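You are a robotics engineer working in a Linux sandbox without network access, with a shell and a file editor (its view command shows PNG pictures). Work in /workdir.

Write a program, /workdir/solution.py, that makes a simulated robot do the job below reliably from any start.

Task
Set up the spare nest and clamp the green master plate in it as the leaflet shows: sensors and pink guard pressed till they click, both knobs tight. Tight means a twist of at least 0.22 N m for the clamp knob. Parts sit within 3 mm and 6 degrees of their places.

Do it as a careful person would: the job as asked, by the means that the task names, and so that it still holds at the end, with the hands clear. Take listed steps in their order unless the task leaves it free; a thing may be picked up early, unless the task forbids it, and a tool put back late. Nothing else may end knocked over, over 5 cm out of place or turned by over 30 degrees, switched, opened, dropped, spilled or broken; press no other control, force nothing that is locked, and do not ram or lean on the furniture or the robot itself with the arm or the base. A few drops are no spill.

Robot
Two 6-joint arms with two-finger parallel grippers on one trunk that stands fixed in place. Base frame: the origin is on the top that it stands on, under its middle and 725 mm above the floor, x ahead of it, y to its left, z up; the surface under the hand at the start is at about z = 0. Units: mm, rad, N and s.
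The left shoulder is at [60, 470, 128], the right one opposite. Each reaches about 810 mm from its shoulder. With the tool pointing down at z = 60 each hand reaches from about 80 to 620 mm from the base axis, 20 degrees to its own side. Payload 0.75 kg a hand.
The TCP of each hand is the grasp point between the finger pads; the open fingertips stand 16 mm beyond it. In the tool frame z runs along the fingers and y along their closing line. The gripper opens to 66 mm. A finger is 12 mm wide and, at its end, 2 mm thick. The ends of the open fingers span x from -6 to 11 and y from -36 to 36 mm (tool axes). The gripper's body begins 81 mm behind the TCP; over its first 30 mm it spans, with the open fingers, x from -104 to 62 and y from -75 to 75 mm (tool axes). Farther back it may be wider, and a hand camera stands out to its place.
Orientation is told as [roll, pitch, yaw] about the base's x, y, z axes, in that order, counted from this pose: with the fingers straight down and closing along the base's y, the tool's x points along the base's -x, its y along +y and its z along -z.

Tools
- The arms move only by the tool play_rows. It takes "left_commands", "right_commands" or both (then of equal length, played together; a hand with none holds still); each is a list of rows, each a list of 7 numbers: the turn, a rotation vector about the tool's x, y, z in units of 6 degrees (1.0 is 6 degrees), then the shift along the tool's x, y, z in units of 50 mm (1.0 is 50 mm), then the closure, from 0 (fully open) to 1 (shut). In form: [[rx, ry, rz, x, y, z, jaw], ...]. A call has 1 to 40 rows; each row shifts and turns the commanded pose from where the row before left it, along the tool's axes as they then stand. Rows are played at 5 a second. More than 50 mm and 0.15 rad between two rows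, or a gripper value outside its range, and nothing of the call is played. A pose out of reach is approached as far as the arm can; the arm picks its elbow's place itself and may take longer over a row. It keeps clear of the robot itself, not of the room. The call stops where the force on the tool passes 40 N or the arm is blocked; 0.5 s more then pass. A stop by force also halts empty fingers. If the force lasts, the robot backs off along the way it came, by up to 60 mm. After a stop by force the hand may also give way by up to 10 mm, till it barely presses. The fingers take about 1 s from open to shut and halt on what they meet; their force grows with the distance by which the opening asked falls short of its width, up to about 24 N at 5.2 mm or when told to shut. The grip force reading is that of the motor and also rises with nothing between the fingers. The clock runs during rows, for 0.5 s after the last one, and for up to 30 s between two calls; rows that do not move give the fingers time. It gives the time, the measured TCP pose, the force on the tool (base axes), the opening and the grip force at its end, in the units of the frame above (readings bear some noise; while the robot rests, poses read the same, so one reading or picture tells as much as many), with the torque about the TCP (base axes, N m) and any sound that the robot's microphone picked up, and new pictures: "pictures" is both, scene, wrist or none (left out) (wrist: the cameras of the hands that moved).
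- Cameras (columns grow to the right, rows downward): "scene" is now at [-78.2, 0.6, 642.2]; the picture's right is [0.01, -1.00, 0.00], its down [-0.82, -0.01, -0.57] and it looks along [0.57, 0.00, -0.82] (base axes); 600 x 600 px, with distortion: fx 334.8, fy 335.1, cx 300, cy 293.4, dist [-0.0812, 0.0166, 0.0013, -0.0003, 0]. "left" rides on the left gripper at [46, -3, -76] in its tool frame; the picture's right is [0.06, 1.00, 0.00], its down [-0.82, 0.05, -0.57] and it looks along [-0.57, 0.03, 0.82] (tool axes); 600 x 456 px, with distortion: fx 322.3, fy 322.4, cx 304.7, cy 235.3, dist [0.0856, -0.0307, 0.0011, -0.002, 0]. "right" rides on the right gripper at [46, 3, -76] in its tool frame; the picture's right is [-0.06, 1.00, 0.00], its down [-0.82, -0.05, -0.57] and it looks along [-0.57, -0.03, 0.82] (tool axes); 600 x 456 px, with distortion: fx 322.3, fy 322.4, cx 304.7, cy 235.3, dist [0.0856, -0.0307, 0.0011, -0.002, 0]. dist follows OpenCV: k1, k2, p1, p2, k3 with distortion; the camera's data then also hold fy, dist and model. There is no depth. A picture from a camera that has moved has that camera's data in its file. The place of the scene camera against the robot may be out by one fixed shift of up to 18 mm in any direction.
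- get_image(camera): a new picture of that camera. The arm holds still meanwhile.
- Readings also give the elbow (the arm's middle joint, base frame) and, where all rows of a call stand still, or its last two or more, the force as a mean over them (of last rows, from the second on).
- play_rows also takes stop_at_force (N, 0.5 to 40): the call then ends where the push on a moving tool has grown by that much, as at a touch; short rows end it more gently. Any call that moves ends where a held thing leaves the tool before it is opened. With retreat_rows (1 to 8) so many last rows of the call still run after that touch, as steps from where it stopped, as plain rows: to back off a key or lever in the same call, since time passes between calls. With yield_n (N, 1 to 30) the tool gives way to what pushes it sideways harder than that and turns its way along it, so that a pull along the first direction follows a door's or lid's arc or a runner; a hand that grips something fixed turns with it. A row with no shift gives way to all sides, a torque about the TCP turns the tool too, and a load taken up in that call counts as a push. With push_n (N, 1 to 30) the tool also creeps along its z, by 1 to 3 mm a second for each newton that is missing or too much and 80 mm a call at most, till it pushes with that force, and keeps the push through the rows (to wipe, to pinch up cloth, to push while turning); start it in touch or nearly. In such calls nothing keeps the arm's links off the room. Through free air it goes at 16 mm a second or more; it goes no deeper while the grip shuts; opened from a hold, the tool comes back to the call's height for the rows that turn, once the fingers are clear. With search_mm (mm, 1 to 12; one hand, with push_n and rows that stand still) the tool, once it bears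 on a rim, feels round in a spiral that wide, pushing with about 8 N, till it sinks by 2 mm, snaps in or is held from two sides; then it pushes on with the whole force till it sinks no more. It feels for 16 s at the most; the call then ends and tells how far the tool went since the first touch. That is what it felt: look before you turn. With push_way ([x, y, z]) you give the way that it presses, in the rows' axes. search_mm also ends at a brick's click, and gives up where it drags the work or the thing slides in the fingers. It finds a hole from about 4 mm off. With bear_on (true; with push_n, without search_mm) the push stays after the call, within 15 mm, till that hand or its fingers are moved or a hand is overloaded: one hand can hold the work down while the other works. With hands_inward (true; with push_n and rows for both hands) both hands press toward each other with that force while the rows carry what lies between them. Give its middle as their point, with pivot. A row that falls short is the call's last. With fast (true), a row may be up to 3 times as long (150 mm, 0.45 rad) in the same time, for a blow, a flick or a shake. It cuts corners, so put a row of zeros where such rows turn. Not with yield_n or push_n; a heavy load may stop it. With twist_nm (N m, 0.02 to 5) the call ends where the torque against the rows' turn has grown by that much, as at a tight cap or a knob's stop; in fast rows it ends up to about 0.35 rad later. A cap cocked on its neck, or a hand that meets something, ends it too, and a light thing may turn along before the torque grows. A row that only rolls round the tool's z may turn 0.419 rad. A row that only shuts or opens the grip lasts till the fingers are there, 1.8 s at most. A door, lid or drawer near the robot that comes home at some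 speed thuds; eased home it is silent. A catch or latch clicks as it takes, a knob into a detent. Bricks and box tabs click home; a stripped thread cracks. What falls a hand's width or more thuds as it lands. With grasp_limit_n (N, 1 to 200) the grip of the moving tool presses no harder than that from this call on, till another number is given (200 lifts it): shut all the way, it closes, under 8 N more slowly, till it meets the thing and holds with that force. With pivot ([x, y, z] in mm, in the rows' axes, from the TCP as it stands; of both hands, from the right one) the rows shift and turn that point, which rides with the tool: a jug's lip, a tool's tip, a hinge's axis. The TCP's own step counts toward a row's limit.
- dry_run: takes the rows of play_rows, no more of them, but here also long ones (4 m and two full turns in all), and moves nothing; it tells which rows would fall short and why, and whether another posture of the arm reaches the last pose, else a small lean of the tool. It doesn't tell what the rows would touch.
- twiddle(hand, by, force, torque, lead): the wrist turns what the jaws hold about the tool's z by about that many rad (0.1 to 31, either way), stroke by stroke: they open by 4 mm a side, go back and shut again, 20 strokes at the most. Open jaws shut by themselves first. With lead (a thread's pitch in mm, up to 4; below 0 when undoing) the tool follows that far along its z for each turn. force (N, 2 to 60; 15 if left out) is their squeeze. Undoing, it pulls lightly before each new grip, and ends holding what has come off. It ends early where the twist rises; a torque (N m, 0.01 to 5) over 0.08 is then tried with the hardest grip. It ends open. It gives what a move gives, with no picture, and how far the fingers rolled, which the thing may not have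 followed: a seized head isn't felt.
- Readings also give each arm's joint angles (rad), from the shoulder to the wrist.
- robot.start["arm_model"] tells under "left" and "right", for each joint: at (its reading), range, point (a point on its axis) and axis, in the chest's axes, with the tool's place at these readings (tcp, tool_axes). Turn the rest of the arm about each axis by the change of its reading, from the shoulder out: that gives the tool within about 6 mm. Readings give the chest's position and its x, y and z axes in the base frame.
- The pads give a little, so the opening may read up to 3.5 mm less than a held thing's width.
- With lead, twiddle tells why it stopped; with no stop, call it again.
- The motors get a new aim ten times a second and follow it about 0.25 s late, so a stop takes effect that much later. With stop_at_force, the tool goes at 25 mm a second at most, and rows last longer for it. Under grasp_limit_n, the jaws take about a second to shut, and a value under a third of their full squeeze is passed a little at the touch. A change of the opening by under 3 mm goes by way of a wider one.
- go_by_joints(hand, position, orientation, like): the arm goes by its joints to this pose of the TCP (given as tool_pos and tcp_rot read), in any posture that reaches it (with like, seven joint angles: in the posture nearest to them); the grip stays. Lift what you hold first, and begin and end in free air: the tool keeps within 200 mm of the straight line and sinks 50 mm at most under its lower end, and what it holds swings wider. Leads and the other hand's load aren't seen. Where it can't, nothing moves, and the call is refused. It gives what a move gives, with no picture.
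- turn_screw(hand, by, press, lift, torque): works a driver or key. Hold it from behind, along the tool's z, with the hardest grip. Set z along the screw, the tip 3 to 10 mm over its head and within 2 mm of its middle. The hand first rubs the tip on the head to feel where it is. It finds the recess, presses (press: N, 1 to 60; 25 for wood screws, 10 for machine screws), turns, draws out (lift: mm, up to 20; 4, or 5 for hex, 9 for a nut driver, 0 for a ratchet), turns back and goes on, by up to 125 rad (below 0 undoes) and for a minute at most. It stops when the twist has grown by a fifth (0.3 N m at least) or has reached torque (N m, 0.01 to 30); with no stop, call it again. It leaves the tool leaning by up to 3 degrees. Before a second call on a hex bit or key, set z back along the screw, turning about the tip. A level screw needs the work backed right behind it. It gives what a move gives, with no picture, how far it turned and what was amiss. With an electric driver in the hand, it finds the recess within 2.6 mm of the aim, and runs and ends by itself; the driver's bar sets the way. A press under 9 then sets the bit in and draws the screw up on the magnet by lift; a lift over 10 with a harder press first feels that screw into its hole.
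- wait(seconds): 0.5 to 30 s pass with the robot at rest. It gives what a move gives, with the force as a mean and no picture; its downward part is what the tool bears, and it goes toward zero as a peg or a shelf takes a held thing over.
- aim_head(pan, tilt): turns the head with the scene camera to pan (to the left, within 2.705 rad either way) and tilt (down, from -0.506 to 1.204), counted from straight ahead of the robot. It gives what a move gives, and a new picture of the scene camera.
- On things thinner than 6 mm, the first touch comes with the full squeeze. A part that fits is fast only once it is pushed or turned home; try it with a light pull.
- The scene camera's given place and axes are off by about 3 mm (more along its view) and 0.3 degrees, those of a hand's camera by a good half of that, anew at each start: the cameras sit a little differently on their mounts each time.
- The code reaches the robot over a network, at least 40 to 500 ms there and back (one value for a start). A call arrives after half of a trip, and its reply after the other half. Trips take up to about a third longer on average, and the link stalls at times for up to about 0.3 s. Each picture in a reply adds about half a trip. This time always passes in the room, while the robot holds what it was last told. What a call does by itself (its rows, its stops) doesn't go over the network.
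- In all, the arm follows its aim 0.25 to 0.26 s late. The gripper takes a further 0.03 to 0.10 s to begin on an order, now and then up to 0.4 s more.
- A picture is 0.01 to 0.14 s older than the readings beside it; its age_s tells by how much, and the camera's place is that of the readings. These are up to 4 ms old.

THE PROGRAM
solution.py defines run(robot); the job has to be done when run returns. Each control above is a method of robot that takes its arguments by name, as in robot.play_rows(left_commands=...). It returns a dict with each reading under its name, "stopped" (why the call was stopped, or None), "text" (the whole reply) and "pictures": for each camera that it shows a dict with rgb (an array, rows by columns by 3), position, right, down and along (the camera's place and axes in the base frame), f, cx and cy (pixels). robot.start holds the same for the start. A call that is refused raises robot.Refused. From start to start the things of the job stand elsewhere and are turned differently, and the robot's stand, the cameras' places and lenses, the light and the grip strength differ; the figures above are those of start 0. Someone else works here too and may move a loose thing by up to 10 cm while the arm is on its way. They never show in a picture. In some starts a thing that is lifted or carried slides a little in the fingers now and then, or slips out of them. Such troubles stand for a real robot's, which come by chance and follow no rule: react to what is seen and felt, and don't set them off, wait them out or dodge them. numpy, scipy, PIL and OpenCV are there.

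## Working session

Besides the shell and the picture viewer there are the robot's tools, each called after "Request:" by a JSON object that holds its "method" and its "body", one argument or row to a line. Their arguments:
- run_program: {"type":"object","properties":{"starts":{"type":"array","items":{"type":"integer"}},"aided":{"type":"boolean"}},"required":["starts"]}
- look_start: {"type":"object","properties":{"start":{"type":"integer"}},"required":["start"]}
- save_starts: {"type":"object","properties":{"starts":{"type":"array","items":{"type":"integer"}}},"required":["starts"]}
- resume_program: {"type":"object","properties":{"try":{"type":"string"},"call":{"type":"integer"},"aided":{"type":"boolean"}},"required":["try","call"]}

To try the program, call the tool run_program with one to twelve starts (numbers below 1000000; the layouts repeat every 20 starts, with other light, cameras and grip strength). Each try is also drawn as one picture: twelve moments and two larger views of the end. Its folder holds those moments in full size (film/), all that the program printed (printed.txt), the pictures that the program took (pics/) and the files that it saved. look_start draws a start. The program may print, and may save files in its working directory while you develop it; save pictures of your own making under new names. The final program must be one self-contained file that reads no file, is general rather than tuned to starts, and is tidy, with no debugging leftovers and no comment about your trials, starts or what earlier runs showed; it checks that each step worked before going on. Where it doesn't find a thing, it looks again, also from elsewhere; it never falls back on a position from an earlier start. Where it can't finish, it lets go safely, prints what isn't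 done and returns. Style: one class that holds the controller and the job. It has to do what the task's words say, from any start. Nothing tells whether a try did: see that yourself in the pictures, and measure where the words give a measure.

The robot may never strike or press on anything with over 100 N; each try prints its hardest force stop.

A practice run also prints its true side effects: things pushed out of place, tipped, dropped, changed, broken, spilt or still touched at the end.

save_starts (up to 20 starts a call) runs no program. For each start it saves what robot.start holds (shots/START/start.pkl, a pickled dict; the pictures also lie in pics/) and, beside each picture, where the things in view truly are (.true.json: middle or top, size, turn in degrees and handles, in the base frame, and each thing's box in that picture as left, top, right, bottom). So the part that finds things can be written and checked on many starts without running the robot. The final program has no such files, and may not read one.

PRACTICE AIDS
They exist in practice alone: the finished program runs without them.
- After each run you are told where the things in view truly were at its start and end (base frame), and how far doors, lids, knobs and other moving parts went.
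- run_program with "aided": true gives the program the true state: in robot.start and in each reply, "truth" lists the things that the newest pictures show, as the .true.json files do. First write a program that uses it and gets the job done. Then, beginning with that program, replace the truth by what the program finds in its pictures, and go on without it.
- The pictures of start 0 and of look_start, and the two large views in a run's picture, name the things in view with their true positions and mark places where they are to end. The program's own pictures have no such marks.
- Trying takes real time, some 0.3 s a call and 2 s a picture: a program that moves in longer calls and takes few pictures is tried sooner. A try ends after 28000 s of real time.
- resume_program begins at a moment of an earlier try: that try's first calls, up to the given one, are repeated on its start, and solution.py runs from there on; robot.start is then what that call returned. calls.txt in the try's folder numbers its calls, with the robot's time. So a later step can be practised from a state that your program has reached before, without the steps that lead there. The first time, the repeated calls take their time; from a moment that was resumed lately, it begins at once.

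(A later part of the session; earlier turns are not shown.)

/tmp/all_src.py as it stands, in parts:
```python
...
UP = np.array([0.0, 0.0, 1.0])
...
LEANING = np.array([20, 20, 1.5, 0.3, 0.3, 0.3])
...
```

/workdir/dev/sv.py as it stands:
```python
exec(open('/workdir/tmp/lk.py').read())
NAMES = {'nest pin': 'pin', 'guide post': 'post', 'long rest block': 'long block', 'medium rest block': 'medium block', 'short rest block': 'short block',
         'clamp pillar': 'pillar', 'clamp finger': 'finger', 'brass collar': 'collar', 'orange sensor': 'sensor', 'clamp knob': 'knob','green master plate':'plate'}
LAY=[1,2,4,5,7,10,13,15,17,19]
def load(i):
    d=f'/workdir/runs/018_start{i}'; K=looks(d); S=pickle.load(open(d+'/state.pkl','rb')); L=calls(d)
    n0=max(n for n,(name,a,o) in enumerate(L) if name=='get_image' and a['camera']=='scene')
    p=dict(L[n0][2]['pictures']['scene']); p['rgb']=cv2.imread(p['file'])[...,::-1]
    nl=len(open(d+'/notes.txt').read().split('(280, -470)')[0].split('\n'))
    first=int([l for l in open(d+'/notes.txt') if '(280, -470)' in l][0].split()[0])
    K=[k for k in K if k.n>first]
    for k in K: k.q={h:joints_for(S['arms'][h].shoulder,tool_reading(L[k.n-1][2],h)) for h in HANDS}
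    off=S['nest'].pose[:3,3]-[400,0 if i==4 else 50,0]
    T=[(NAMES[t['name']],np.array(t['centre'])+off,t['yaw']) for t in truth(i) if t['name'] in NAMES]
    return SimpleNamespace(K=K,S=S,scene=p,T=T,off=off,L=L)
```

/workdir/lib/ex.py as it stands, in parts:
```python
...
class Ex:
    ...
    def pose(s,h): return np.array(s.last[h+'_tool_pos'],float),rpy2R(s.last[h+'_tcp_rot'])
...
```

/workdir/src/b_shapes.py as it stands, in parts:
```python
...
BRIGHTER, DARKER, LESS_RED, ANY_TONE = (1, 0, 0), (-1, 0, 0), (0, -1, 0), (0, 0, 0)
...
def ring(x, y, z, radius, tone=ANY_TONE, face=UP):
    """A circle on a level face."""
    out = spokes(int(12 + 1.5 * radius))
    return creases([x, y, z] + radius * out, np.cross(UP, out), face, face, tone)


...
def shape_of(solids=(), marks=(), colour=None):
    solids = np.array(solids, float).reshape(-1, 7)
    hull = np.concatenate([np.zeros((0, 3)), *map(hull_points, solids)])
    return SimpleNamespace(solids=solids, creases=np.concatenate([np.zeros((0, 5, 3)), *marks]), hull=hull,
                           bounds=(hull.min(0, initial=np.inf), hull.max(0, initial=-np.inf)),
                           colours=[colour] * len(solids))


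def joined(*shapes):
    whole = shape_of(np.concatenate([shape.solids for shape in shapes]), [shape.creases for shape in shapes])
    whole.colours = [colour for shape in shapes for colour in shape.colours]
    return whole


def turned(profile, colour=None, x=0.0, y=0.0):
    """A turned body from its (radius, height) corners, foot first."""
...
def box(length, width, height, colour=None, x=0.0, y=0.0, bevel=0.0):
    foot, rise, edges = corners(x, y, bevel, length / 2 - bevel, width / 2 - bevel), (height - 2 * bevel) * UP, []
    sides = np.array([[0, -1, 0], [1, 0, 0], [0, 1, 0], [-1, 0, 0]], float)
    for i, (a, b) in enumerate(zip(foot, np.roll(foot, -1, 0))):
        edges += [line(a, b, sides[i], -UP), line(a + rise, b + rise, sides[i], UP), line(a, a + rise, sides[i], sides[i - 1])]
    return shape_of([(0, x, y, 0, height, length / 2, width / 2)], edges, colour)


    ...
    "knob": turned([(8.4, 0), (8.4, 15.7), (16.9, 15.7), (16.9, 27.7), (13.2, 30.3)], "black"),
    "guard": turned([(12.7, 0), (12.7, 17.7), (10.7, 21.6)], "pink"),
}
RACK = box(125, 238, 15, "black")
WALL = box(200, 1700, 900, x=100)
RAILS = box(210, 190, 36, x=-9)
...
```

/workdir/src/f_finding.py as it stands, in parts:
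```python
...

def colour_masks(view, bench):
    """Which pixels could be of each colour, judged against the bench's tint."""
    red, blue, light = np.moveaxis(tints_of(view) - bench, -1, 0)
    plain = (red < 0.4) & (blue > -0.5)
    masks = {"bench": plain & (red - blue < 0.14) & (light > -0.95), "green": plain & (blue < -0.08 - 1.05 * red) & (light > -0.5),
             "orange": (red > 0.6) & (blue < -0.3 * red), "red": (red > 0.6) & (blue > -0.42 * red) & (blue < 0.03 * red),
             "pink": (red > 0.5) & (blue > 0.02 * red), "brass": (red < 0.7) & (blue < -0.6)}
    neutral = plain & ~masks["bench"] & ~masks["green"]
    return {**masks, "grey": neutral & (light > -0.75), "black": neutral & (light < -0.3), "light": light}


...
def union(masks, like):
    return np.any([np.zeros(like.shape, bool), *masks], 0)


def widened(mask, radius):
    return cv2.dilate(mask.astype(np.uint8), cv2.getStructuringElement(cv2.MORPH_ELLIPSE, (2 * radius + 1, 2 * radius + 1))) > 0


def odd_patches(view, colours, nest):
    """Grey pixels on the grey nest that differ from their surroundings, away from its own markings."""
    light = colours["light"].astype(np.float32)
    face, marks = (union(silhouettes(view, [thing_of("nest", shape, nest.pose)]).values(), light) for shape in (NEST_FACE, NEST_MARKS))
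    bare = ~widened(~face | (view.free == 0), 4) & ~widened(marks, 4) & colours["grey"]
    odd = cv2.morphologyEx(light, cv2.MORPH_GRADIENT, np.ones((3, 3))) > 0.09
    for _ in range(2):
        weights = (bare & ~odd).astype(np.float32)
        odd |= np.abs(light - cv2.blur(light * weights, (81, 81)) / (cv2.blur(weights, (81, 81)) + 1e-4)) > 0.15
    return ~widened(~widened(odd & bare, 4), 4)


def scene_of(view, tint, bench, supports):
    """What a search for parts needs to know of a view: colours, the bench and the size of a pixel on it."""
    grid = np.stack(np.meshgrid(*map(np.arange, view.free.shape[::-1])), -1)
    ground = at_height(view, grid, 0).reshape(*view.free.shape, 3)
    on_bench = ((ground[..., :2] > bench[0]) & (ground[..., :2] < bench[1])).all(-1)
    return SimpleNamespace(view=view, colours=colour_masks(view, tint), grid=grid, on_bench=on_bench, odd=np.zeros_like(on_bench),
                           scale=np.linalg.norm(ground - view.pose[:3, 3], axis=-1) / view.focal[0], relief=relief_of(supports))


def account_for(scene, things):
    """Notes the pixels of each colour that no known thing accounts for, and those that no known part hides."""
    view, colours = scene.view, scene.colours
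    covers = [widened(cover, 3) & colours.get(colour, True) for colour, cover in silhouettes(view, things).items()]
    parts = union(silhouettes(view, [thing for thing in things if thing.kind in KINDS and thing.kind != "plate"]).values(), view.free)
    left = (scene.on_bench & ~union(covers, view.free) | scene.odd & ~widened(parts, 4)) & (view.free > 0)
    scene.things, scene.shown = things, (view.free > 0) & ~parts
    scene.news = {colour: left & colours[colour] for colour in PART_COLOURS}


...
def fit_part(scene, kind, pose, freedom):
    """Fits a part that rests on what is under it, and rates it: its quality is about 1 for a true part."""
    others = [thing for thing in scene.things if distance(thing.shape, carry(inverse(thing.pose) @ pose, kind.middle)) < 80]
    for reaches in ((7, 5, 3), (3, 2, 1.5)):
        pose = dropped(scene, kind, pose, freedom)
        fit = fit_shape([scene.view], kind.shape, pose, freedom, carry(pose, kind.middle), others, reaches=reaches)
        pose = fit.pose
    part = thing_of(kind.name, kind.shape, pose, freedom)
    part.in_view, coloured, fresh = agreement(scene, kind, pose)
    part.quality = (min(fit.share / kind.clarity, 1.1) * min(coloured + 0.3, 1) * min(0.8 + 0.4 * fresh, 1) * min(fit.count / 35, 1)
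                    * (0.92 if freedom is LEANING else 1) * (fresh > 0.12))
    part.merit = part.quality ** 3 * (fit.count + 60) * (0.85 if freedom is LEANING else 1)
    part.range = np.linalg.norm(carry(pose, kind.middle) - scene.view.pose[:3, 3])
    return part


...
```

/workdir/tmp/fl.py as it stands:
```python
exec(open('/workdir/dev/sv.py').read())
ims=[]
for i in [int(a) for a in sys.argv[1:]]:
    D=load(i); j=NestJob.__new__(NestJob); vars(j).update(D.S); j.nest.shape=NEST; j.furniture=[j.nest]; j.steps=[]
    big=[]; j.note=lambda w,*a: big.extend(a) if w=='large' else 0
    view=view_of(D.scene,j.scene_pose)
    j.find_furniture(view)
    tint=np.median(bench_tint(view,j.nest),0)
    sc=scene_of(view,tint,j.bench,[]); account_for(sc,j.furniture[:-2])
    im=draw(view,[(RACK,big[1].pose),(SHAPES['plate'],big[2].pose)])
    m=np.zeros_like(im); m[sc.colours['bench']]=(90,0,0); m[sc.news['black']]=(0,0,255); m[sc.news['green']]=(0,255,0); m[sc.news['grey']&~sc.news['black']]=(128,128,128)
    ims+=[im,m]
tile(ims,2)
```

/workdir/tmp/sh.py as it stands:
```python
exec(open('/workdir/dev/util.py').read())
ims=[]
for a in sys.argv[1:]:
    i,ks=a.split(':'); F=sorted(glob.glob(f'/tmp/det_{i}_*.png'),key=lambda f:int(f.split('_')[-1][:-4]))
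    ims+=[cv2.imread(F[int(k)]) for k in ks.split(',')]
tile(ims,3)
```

View /workdir/tmp/a.png

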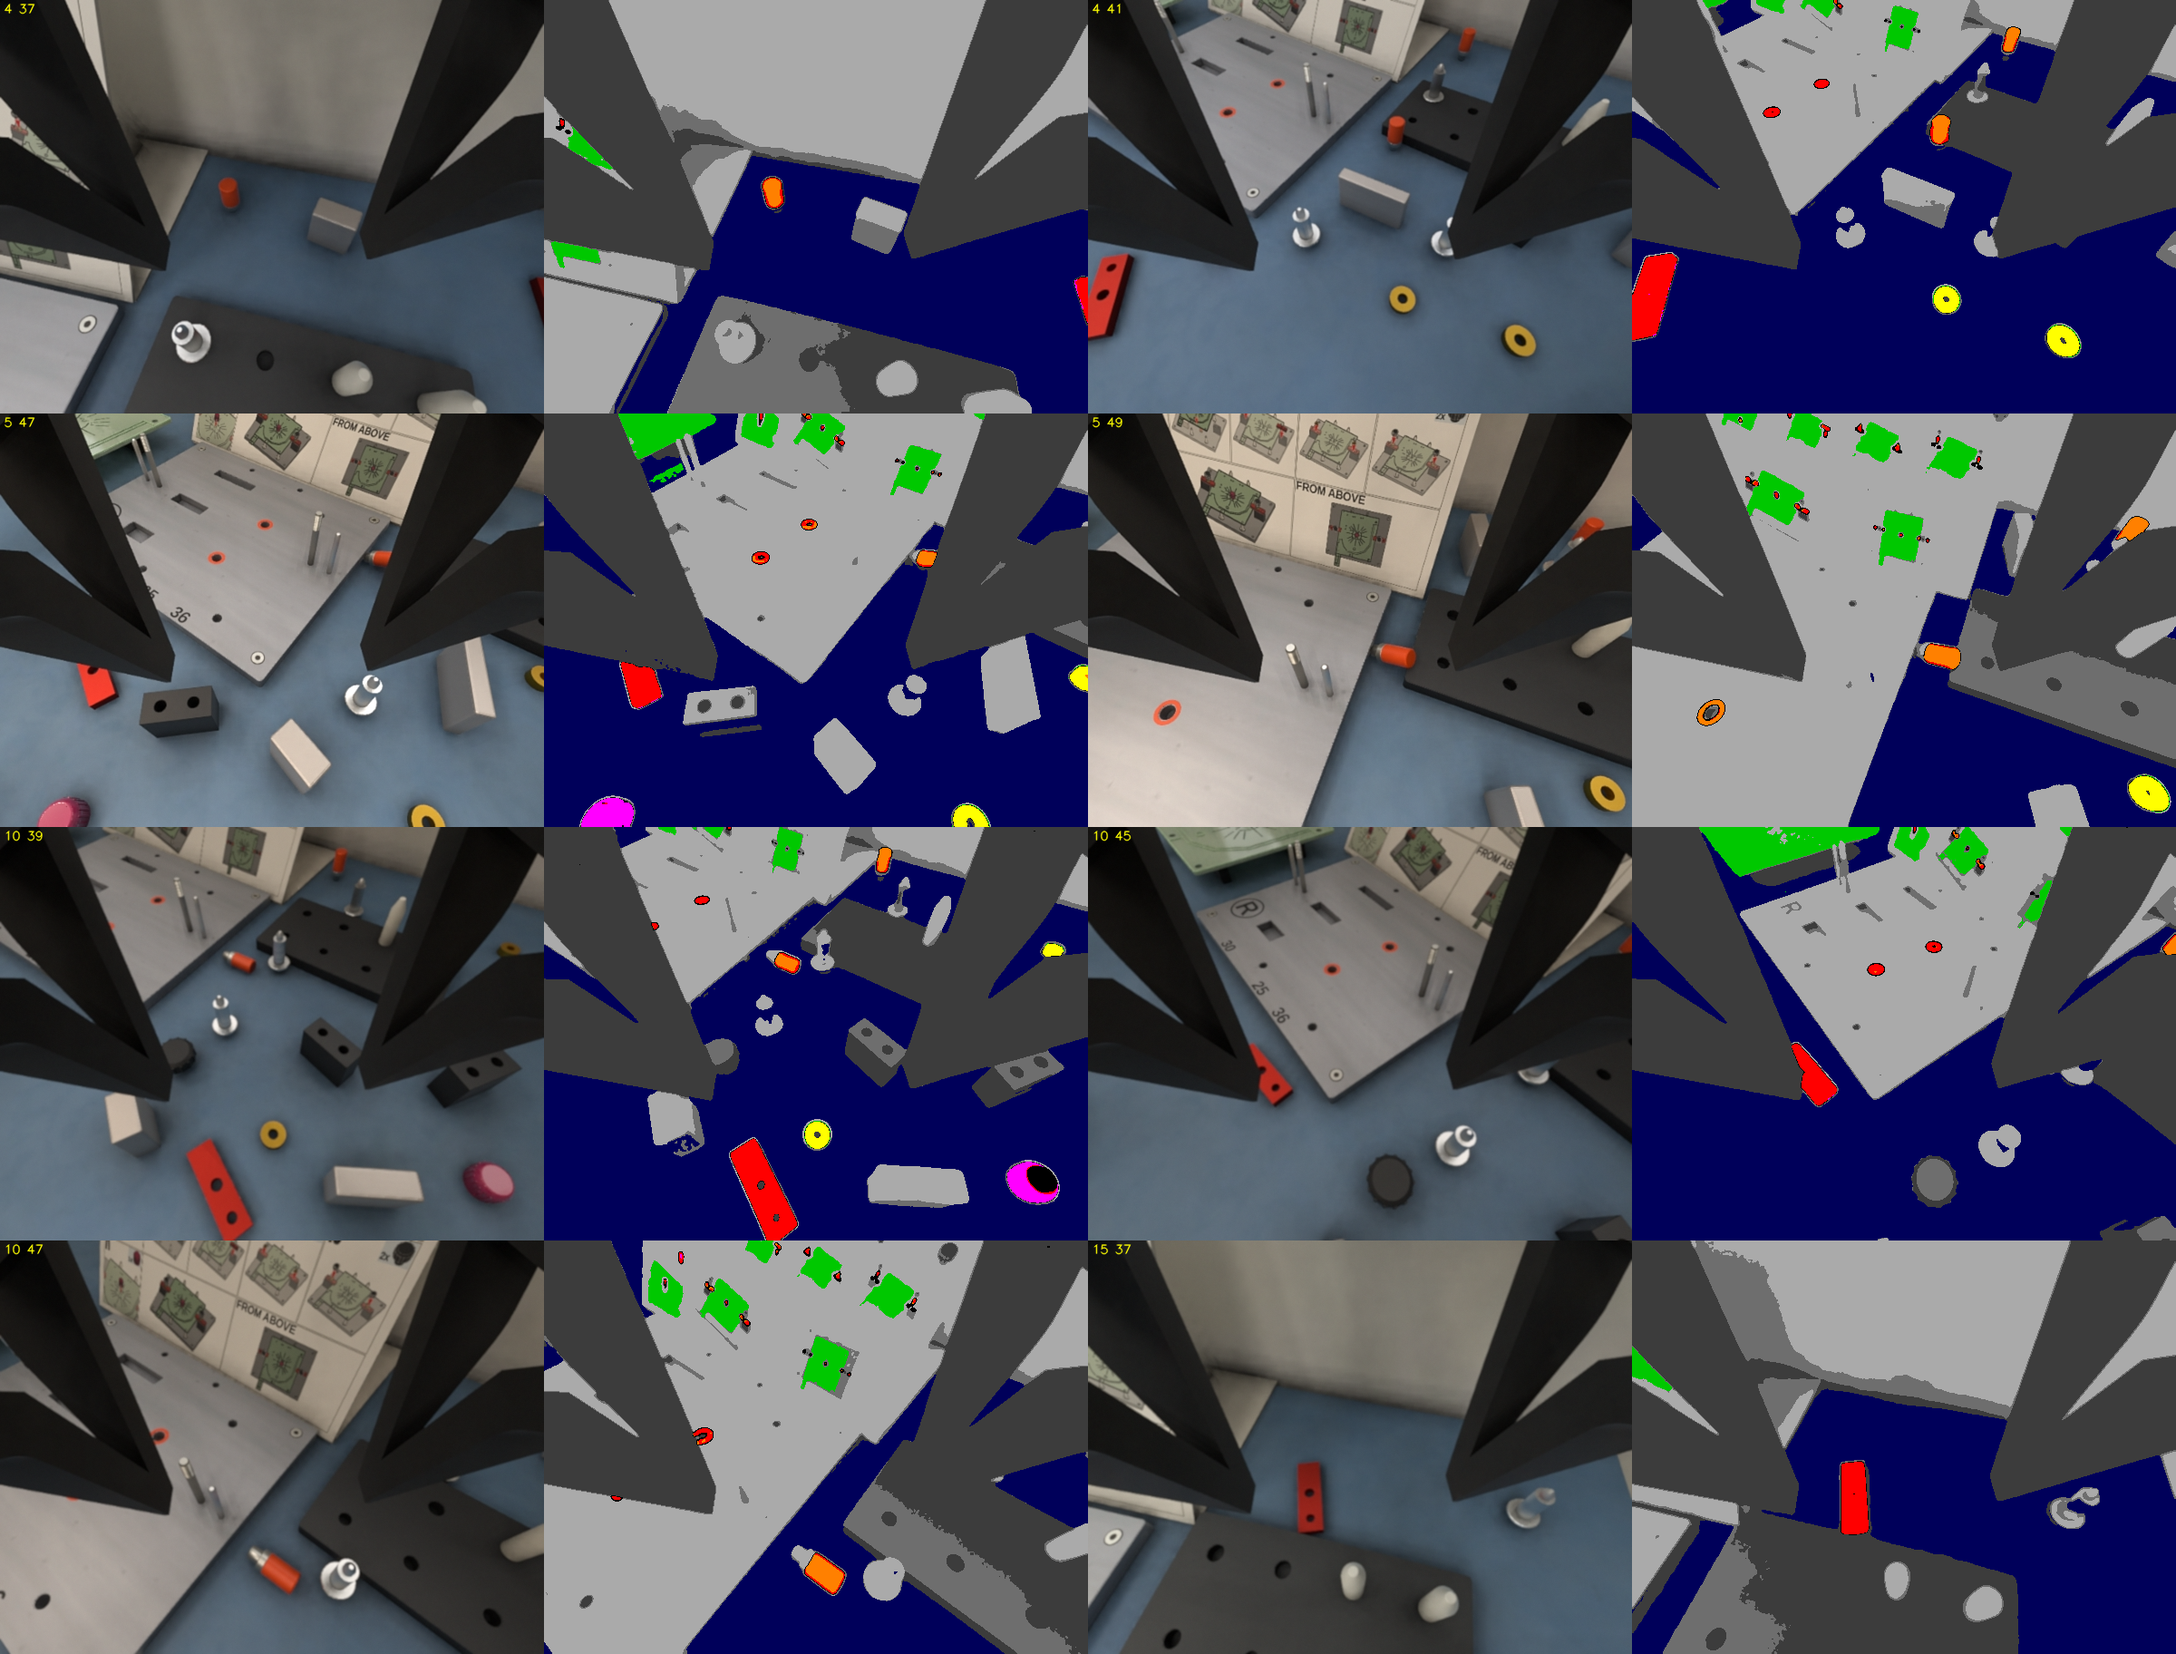

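```bash
cd /workdir; python - <<'E'
s=open('src/f_finding.py').read()
def rep(a,b):
    global s
    assert s.count(a)==1,a
    s=s.replace(a,b)
rep('''    plain = (red < 0.4) & (blue > -0.5)
    masks = {"bench": plain & (red - blue < 0.14) & (light > -0.95), "green"''','''    plain = (red < 0.4) & (blue > -0.5)
    light = light - local_mean(light, plain & (red - blue < 0.14) & (light > -0.9), 161, 0.03)
    masks = {"bench": plain & (red - blue < 0.14) & (light > -0.8), "green"''')
rep('''(blue < 0.03 * red),
             "pink": (red > 0.5) & (blue > 0.02 * red),''','''(blue < -0.05 * red),
             "pink": (red > 0.4) & (blue > -0.03 - 0.1 * red),''')
rep('(light < -0.3), "light"','(light < -0.25), "light"')
rep('''def colour_masks(''','''def local_mean(values, chosen, width, inertia):
    """The mean of the chosen values around each pixel, drawn to zero where few are chosen."""
    weights = chosen.astype(np.float32)
    return cv2.blur(values * weights, (width, width)) / (cv2.blur(weights, (width, width)) + inertia)


def colour_masks(''')
rep('''        weights = (bare & ~odd).astype(np.float32)
        odd |= np.abs(light - cv2.blur(light * weights, (81, 81)) / (cv2.blur(weights, (81, 81)) + 1e-4)) > 0.15
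''','''        odd |= np.abs(light - local_mean(light, bare & ~odd, 81, 1e-4)) > 0.15
''')
rep('''    on_bench = ((ground[..., :2] > bench[0]) & (ground[..., :2] < bench[1])).all(-1)
''','''    above = ground + (view.pose[:3, 3] - ground) * 50 / view.pose[2, 3]
    on_bench, over_bench = (((points[..., :2] > bench[0]) & (points[..., :2] < bench[1])).all(-1) for points in (ground, above))
''')
rep('on_bench=on_bench, odd=','on_bench=on_bench, over_bench=over_bench | on_bench, odd=')
rep('''    covers = [widened(cover, 3) & colours.get(colour, True) for''','''    covers = [widened(cover, 3) & colours[colour] if colour else widened(cover, 8) for''')
rep('''    left = (scene.on_bench & ~union(covers, view.free) | scene.odd & ~widened(parts, 4)) & (view.free > 0)
''','''    vivid = union([colours[colour] for colour in ("orange", "red", "pink")], view.free)
    left = ((scene.on_bench | scene.over_bench & vivid) & ~union(covers, view.free) | scene.odd & ~widened(parts, 4)) & (view.free > 0)
''')
rep('''(0.85 if freedom is LEANING else 1)
''','''(0.85 if freedom is LEANING else 1) * (1 if pose[2, 2] > 0.99 else 0.8)
''')
open('src/f_finding.py','w').write(s)
s=open('src/b_shapes.py').read()
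rep('WALL = box(200, 1700, 900, x=100)','WALL = box(200, 1700, 900, "grey", x=100)')
rep('''    "guard": turned([(12.7, 0), (12.7, 17.7), (10.7, 21.6)], "pink"),''','''    "guard": joined(turned([(12.7, 0), (12.7, 17.7), (10.7, 21.6)], "pink"), shape_of(marks=[ring(0, 0, 0, 5, BRIGHTER, -UP)])),''')
open('src/b_shapes.py','w').write(s)
E
OMP_NUM_THREADS=1 V=1 python -u tmp/det.py > tmp/det.txt; grep -v '   v ' tmp/det.txt
```

```text
LAYOUT 1 cpu 57 missing {} surplus {}
bench [   6. -540.  719.  645.] rack 0.64 [-13.71   4.76   1.01] plate 0.86 [-3.97 -2.64  2.23] 0.1
   sensor [ 453. -150.   25.] err [ 2. -7.  9.] tilt 80 L q0.85 r269
LAYOUT 2 cpu 66 missing {} surplus {}
bench [  22. -544.  727.  639.] rack 0.69 [-0.92  3.82  1.02] plate 0.93 [-3.19 -1.31  0.22] 0.5
LAYOUT 4 cpu 67 missing {'sensor': 1, 'pin': 1} surplus {}
bench [   9. -591.  720.  595.] rack 0.53 [-11.89   3.58   1.  ] plate 0.93 [-2.58 -1.11  0.28] 0.2
LAYOUT 5 cpu 61 missing {'guard': 1} surplus {}
bench [   2. -539.  721.  638.] rack 0.68 [-3.69  4.28  1.02] plate 0.95 [-2.26 -1.86  1.32] 0.0
   sensor [ 464. -147.   19.] err - tilt 61 L q0.94 r284
LAYOUT 7 cpu 51 missing {'medium block': 1} surplus {}
bench [  -6. -542.  721.  638.] rack 0.68 [-2.29  3.59  1.02] plate 0.92 [-2.45 -1.34 -0.07] 0.2
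   pin [ 393. -356.   10.] err [ 0. -1.  0.] tilt 100  q1.08 r272
LAYOUT 10 cpu 75 missing {'sensor': 1, 'long block': 1} surplus {}
bench [  15. -543.  723.  643.] rack 0.65 [-2.32  4.09  1.02] plate 0.93 [-2.78 -1.64  0.43] 0.2
   guard [ 314. -480.   11.] err - tilt 0  q0.75 r312
   sensor [ 405. -169.    9.] err - tilt 90  q0.85 r265
LAYOUT 13 cpu 86 missing {'pin': 1} surplus {}
bench [  12. -540.  721.  639.] rack 0.68 [-3.82  4.72  1.01] plate 0.87 [-2.61 -2.9   2.34] 0.1
LAYOUT 15 cpu 98 missing {'finger': 1} surplus {}
bench [  -3. -542.  722.  647.] rack 0.65 [-4.71  3.99  1.02] plate 0.42 [-20.58  -2.12   1.92] 179.6
   sensor [ 265. -154.   22.] err - tilt 2 L q0.95 r266
   pin [210.  52.  10.] err [-0.  1.  0.] tilt 100  q1.00 r278
LAYOUT 17 cpu 54 missing {} surplus {}
bench [   2. -542.  724.  644.] rack 0.64 [-2.18  2.88  0.93] plate 0.92 [-5.04 -2.36  2.28] 0.3
   pin [ 602. -333.   10.] err [-0. -1.  0.] tilt 100  q1.08 r282
   sensor [ 269. -162.    9.] err - tilt 90  q0.93 r312
LAYOUT 19 cpu 46 missing {} surplus {}
bench [   7. -543.  723.  645.] rack 0.62 [-2.42  4.53  1.02] plate 0.93 [-3.7  -2.01  1.4 ] 0.3
   sensor [ 601. -295.    9.] err - tilt 90  q0.98 r280
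   knob [231. -32.  16.] err - tilt 7 L q0.97 r253
```

```bash
cd /workdir; awk '/LAYOUT (4|5|7|10|15) /{p=1} /LAYOUT (1|2|13|17|19) /{p=0} p' tmp/det.txt | grep -v '\[\]$' | cut -c1-220;  python tmp/sh.py 4:3 5:8,11,12 7:3,4 10:3,4 15:3,4; python tmp/fl.py 15 >/dev/null && cp tmp/a.png tmp/b.png;  python tmp/sh.py 4:3 5:8,11,12 7:3,4 10:3,4 15:3
```

```text
LAYOUT 4 cpu 67 missing {'sensor': 1, 'pin': 1} surplus {}
bench [   9. -591.  720.  595.] rack 0.53 [-11.89   3.58   1.  ] plate 0.93 [-2.58 -1.11  0.28] 0.2
   v 31 ['collar q1.09 in1.00', 'collar q1.10 in0.70', 'pillar q1.10 in0.98', 'pillar q1.09 in1.00', 'pin q1.06 in0.63', 'medium block q1.09 in1.00', 'pin q1.10 in0.81', 'pin q1.10 in0.81']
   v 33 ['sensor q0.92 in0.66', 'finger q1.10 in1.00', 'medium block q0.90 in1.00', 'post q1.09 in1.00', 'post q1.09 in1.00', None]
   v 37 ['short block q0.92 in0.99', 'pin q1.10 in1.00', 'post q0.06 in0.79', 'medium block q0.58 in1.00', 'medium block q0.58 in1.00', 'short block q0.61 in0.64', 'long block q0.55 in1.00', 'medium block q0.58 in1.00', 
   v 39 ['sensor q1.08 in1.00', 'long block q1.01 in0.98']
   v 41 ['finger q1.02 in0.85', 'finger q1.02 in0.85', 'collar q1.09 in1.00', 'pin q1.10 in1.00', None]
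   v 43 ['finger q1.05 in1.00', 'guard q1.10 in1.00', 'knob q1.10 in1.00', None]
   v 45 ['finger q0.81 in1.00', 'guard q0.84 in1.00', 'knob q1.02 in1.00']
   v 47 ['sensor q0.03 in1.00']
   v 55 ['post q0.04 in1.00', 'pin q0.09 in1.00']
LAYOUT 5 cpu 61 missing {'guard': 1} surplus {}
bench [   2. -539.  721.  638.] rack 0.68 [-3.69  4.28  1.02] plate 0.95 [-2.26 -1.86  1.32] 0.0
   v 31 ['finger q1.08 in1.00', 'collar q1.07 in1.00', 'collar q0.97 in0.80', 'knob q1.10 in1.00', 'knob q1.10 in1.00', 'pin q1.10 in1.00']
   v 33 ['finger q0.89 in1.00', 'collar q1.09 in1.00', 'pin q0.29 in0.92', 'post q1.10 in1.00', 'post q0.35 in0.90']
   v 35 ['pin q0.33 in1.00', 'long block q0.17 in0.99', 'long block q0.20 in0.96', 'medium block q0.35 in0.66']
   v 37 ['sensor q1.10 in1.00', 'sensor q0.38 in0.83', 'medium block q1.08 in0.91', 'medium block q0.26 in1.00', 'medium block q0.24 in1.00', 'pin q1.10 in1.00', 'post q1.10 in1.00', 'medium block q0.22 in1.00', 'long bl
   v 39 ['long block q1.01 in1.00', 'pin q1.10 in0.82', 'pin q1.10 in0.82']
   v 41 ['pin q1.10 in1.00']
   v 43 ['short block q1.07 in1.00']
   v 45 ['finger q1.10 in1.00', 'guard q1.10 in1.00', 'pillar q1.10 in1.00']
   v 49 ['sensor q1.00 in1.00']
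   v 53 ['knob q0.43 in0.75']
   v 55 ['guard q0.58 in1.00', 'pillar q1.10 in0.69', 'pillar q1.10 in0.69']
   v 58 ['pillar q1.10 in1.00']
   v 55 ['guard q0.58 in1.00']
   sensor [ 464. -147.   19.] err - tilt 61 L q0.94 r284
LAYOUT 7 cpu 51 missing {'medium block': 1} surplus {}
bench [  -6. -542.  721.  638.] rack 0.68 [-2.29  3.59  1.02] plate 0.92 [-2.45 -1.34 -0.07] 0.2
   v 31 [None, 'collar q1.10 in1.00', 'pillar q1.07 in1.00', 'short block q0.94 in1.00', 'pin q1.00 in1.00']
   v 33 ['finger q1.10 in1.00', 'knob q0.96 in1.00', 'post q1.10 in1.00']
   v 35 [None, 'post q1.06 in1.00', 'pin q0.00 in0.81']
   v 37 ['sensor q1.09 in1.00', 'sensor q1.08 in1.00', 'finger q0.88 in0.96', 'long block q0.21 in0.96', 'long block q0.18 in0.98', 'medium block q0.74 in1.00', 'medium block q0.28 in1.00', 'medium block q0.74 in1.00', '
   v 39 [None, 'guard q1.10 in0.81']
   v 41 ['finger q1.02 in1.00', 'guard q1.10 in1.00', 'collar q1.10 in1.00']
   v 43 ['pin q0.99 in1.00']
   v 45 ['long block q0.69 in1.00', 'long block q1.10 in1.00']
   v 47 ['knob q0.96 in1.00', 'pin q1.10 in1.00']
   v 58 ['pillar q1.10 in1.00']
   v 49 ['short block q0.07 in0.79', 'pin q0.07 in1.00', 'long block q0.05 in0.70']
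   pin [ 393. -356.   10.] err [ 0. -1.  0.] tilt 100  q1.08 r272
LAYOUT 10 cpu 75 missing {'sensor': 1, 'long block': 1} surplus {}
bench [  15. -543.  723.  643.] rack 0.65 [-2.32  4.09  1.02] plate 0.93 [-2.78 -1.64  0.43] 0.2
   v 29 ['finger q0.82 in0.92', 'guard q0.93 in1.00', 'collar q1.07 in1.00', 'pillar q0.94 in1.00', 'medium block q0.89 in1.00']
   v 31 ['collar q0.93 in1.00', None, 'post q1.06 in1.00', None]
   v 33 ['post q0.95 in0.94', 'pin q0.43 in0.95', None, 'post q0.03 in0.38', 'post q0.04 in0.73']
   v 35 ['post q0.23 in1.00', 'long block q1.00 in0.68', 'pin q1.10 in1.00', 'medium block q0.18 in0.88', 'long block q0.36 in0.98', 'long block q0.24 in1.00', 'long block q0.69 in0.68', 'long block q0.31 in1.00']
   v 37 ['knob q0.40 in0.62', 'pin q1.00 in0.88', 'pin q1.10 in0.67', 'pin q0.40 in1.00']
   v 39 ['sensor q0.99 in1.00', 'guard q0.73 in1.00', 'pillar q1.10 in0.96', None, 'short block q0.94 in0.90', 'pin q1.10 in1.00']
   v 41 ['finger q0.82 in0.95', 'knob q1.08 in1.00']
   v 43 ['finger q1.08 in0.94']
   v 45 ['sensor q0.02 in1.00']
   v 47 ['sensor q0.85 in1.00', 'pin q0.34 in0.98', 'post q0.42 in1.00']
   v 49 [None]
   v 56 ['knob q1.04 in1.00']
   v 47 ['sensor q0.85 in1.00', 'pin q0.34 in0.98', 'post q0.33 in1.00', 'post q0.42 in1.00']
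   v 49 [None]
   guard [ 314. -480.   11.] err - tilt 0  q0.75 r312
   sensor [ 405. -169.    9.] err - tilt 90  q0.85 r265
LAYOUT 15 cpu 98 missing {'finger': 1} surplus {}
bench [  -3. -542.  722.  647.] rack 0.65 [-4.71  3.99  1.02] plate 0.42 [-20.58  -2.12   1.92] 179.6
   v 31 ['sensor q0.96 in1.00', 'guard q1.10 in1.00', 'collar q0.87 in0.90', 'knob q1.06 in1.00', None, None, 'post q0.35 in1.00', 'medium block q0.91 in1.00']
   v 33 ['long block q0.51 in0.97', 'long block q0.35 in1.00', 'pin q1.00 in1.00']
   v 35 ['finger q0.70 in0.74', 'post q0.96 in1.00', 'post q1.05 in1.00', 'pin q0.94 in1.00']
   v 37 ['finger q0.71 in1.00', 'finger q0.55 in1.00', 'post q0.15 in0.96', 'pin q0.44 in0.92', 'pin q0.53 in0.80', 'pin q0.37 in0.88']
   v 39 ['finger q0.76 in1.00', 'knob q0.83 in1.00', 'knob q0.90 in1.00', 'short block q0.69 in0.67', 'long block q0.11 in1.00', 'short block q0.04 in1.00', 'long block q0.06 in1.00', 'short block q0.69 in0.67', 'long bl
   v 41 ['sensor q0.92 in1.00', 'pillar q0.78 in0.91', 'long block q0.97 in1.00', 'pillar q0.77 in0.92', 'long block q0.44 in1.00', 'long block q0.11 in1.00', 'long block q0.46 in1.00', 'short block q0.48 in1.00']
   v 43 ['collar q0.95 in1.00', 'pillar q0.84 in1.00', 'pillar q0.85 in1.00']
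   v 45 ['finger q0.99 in1.00']
   v 47 [None, 'post q0.46 in0.81', 'post q0.13 in0.13', None, 'post q0.52 in0.81']
   v 49 ['short block q0.87 in1.00', 'short block q0.12 in0.65', 'long block q0.10 in0.64']
   v 53 ['finger q0.37 in0.98', 'finger q0.75 in0.99', 'pin q0.80 in1.00']
   v 58 [None]
   v 60 [None]
   v 62 ['post q0.53 in1.00']
   v 49 ['short block q0.87 in1.00', 'short block q0.12 in0.65', 'long block q0.10 in0.64', 'pin q0.16 in1.00']
   v 51 ['pin q0.06 in0.80', None]
   v 53 ['finger q0.37 in0.98', 'finger q0.75 in0.99', 'pin q0.80 in1.00']
   sensor [ 265. -154.   22.] err - tilt 2 L q0.95 r266
   pin [210.  52.  10.] err [-0.  1.  0.] tilt 100  q1.00 r278
```

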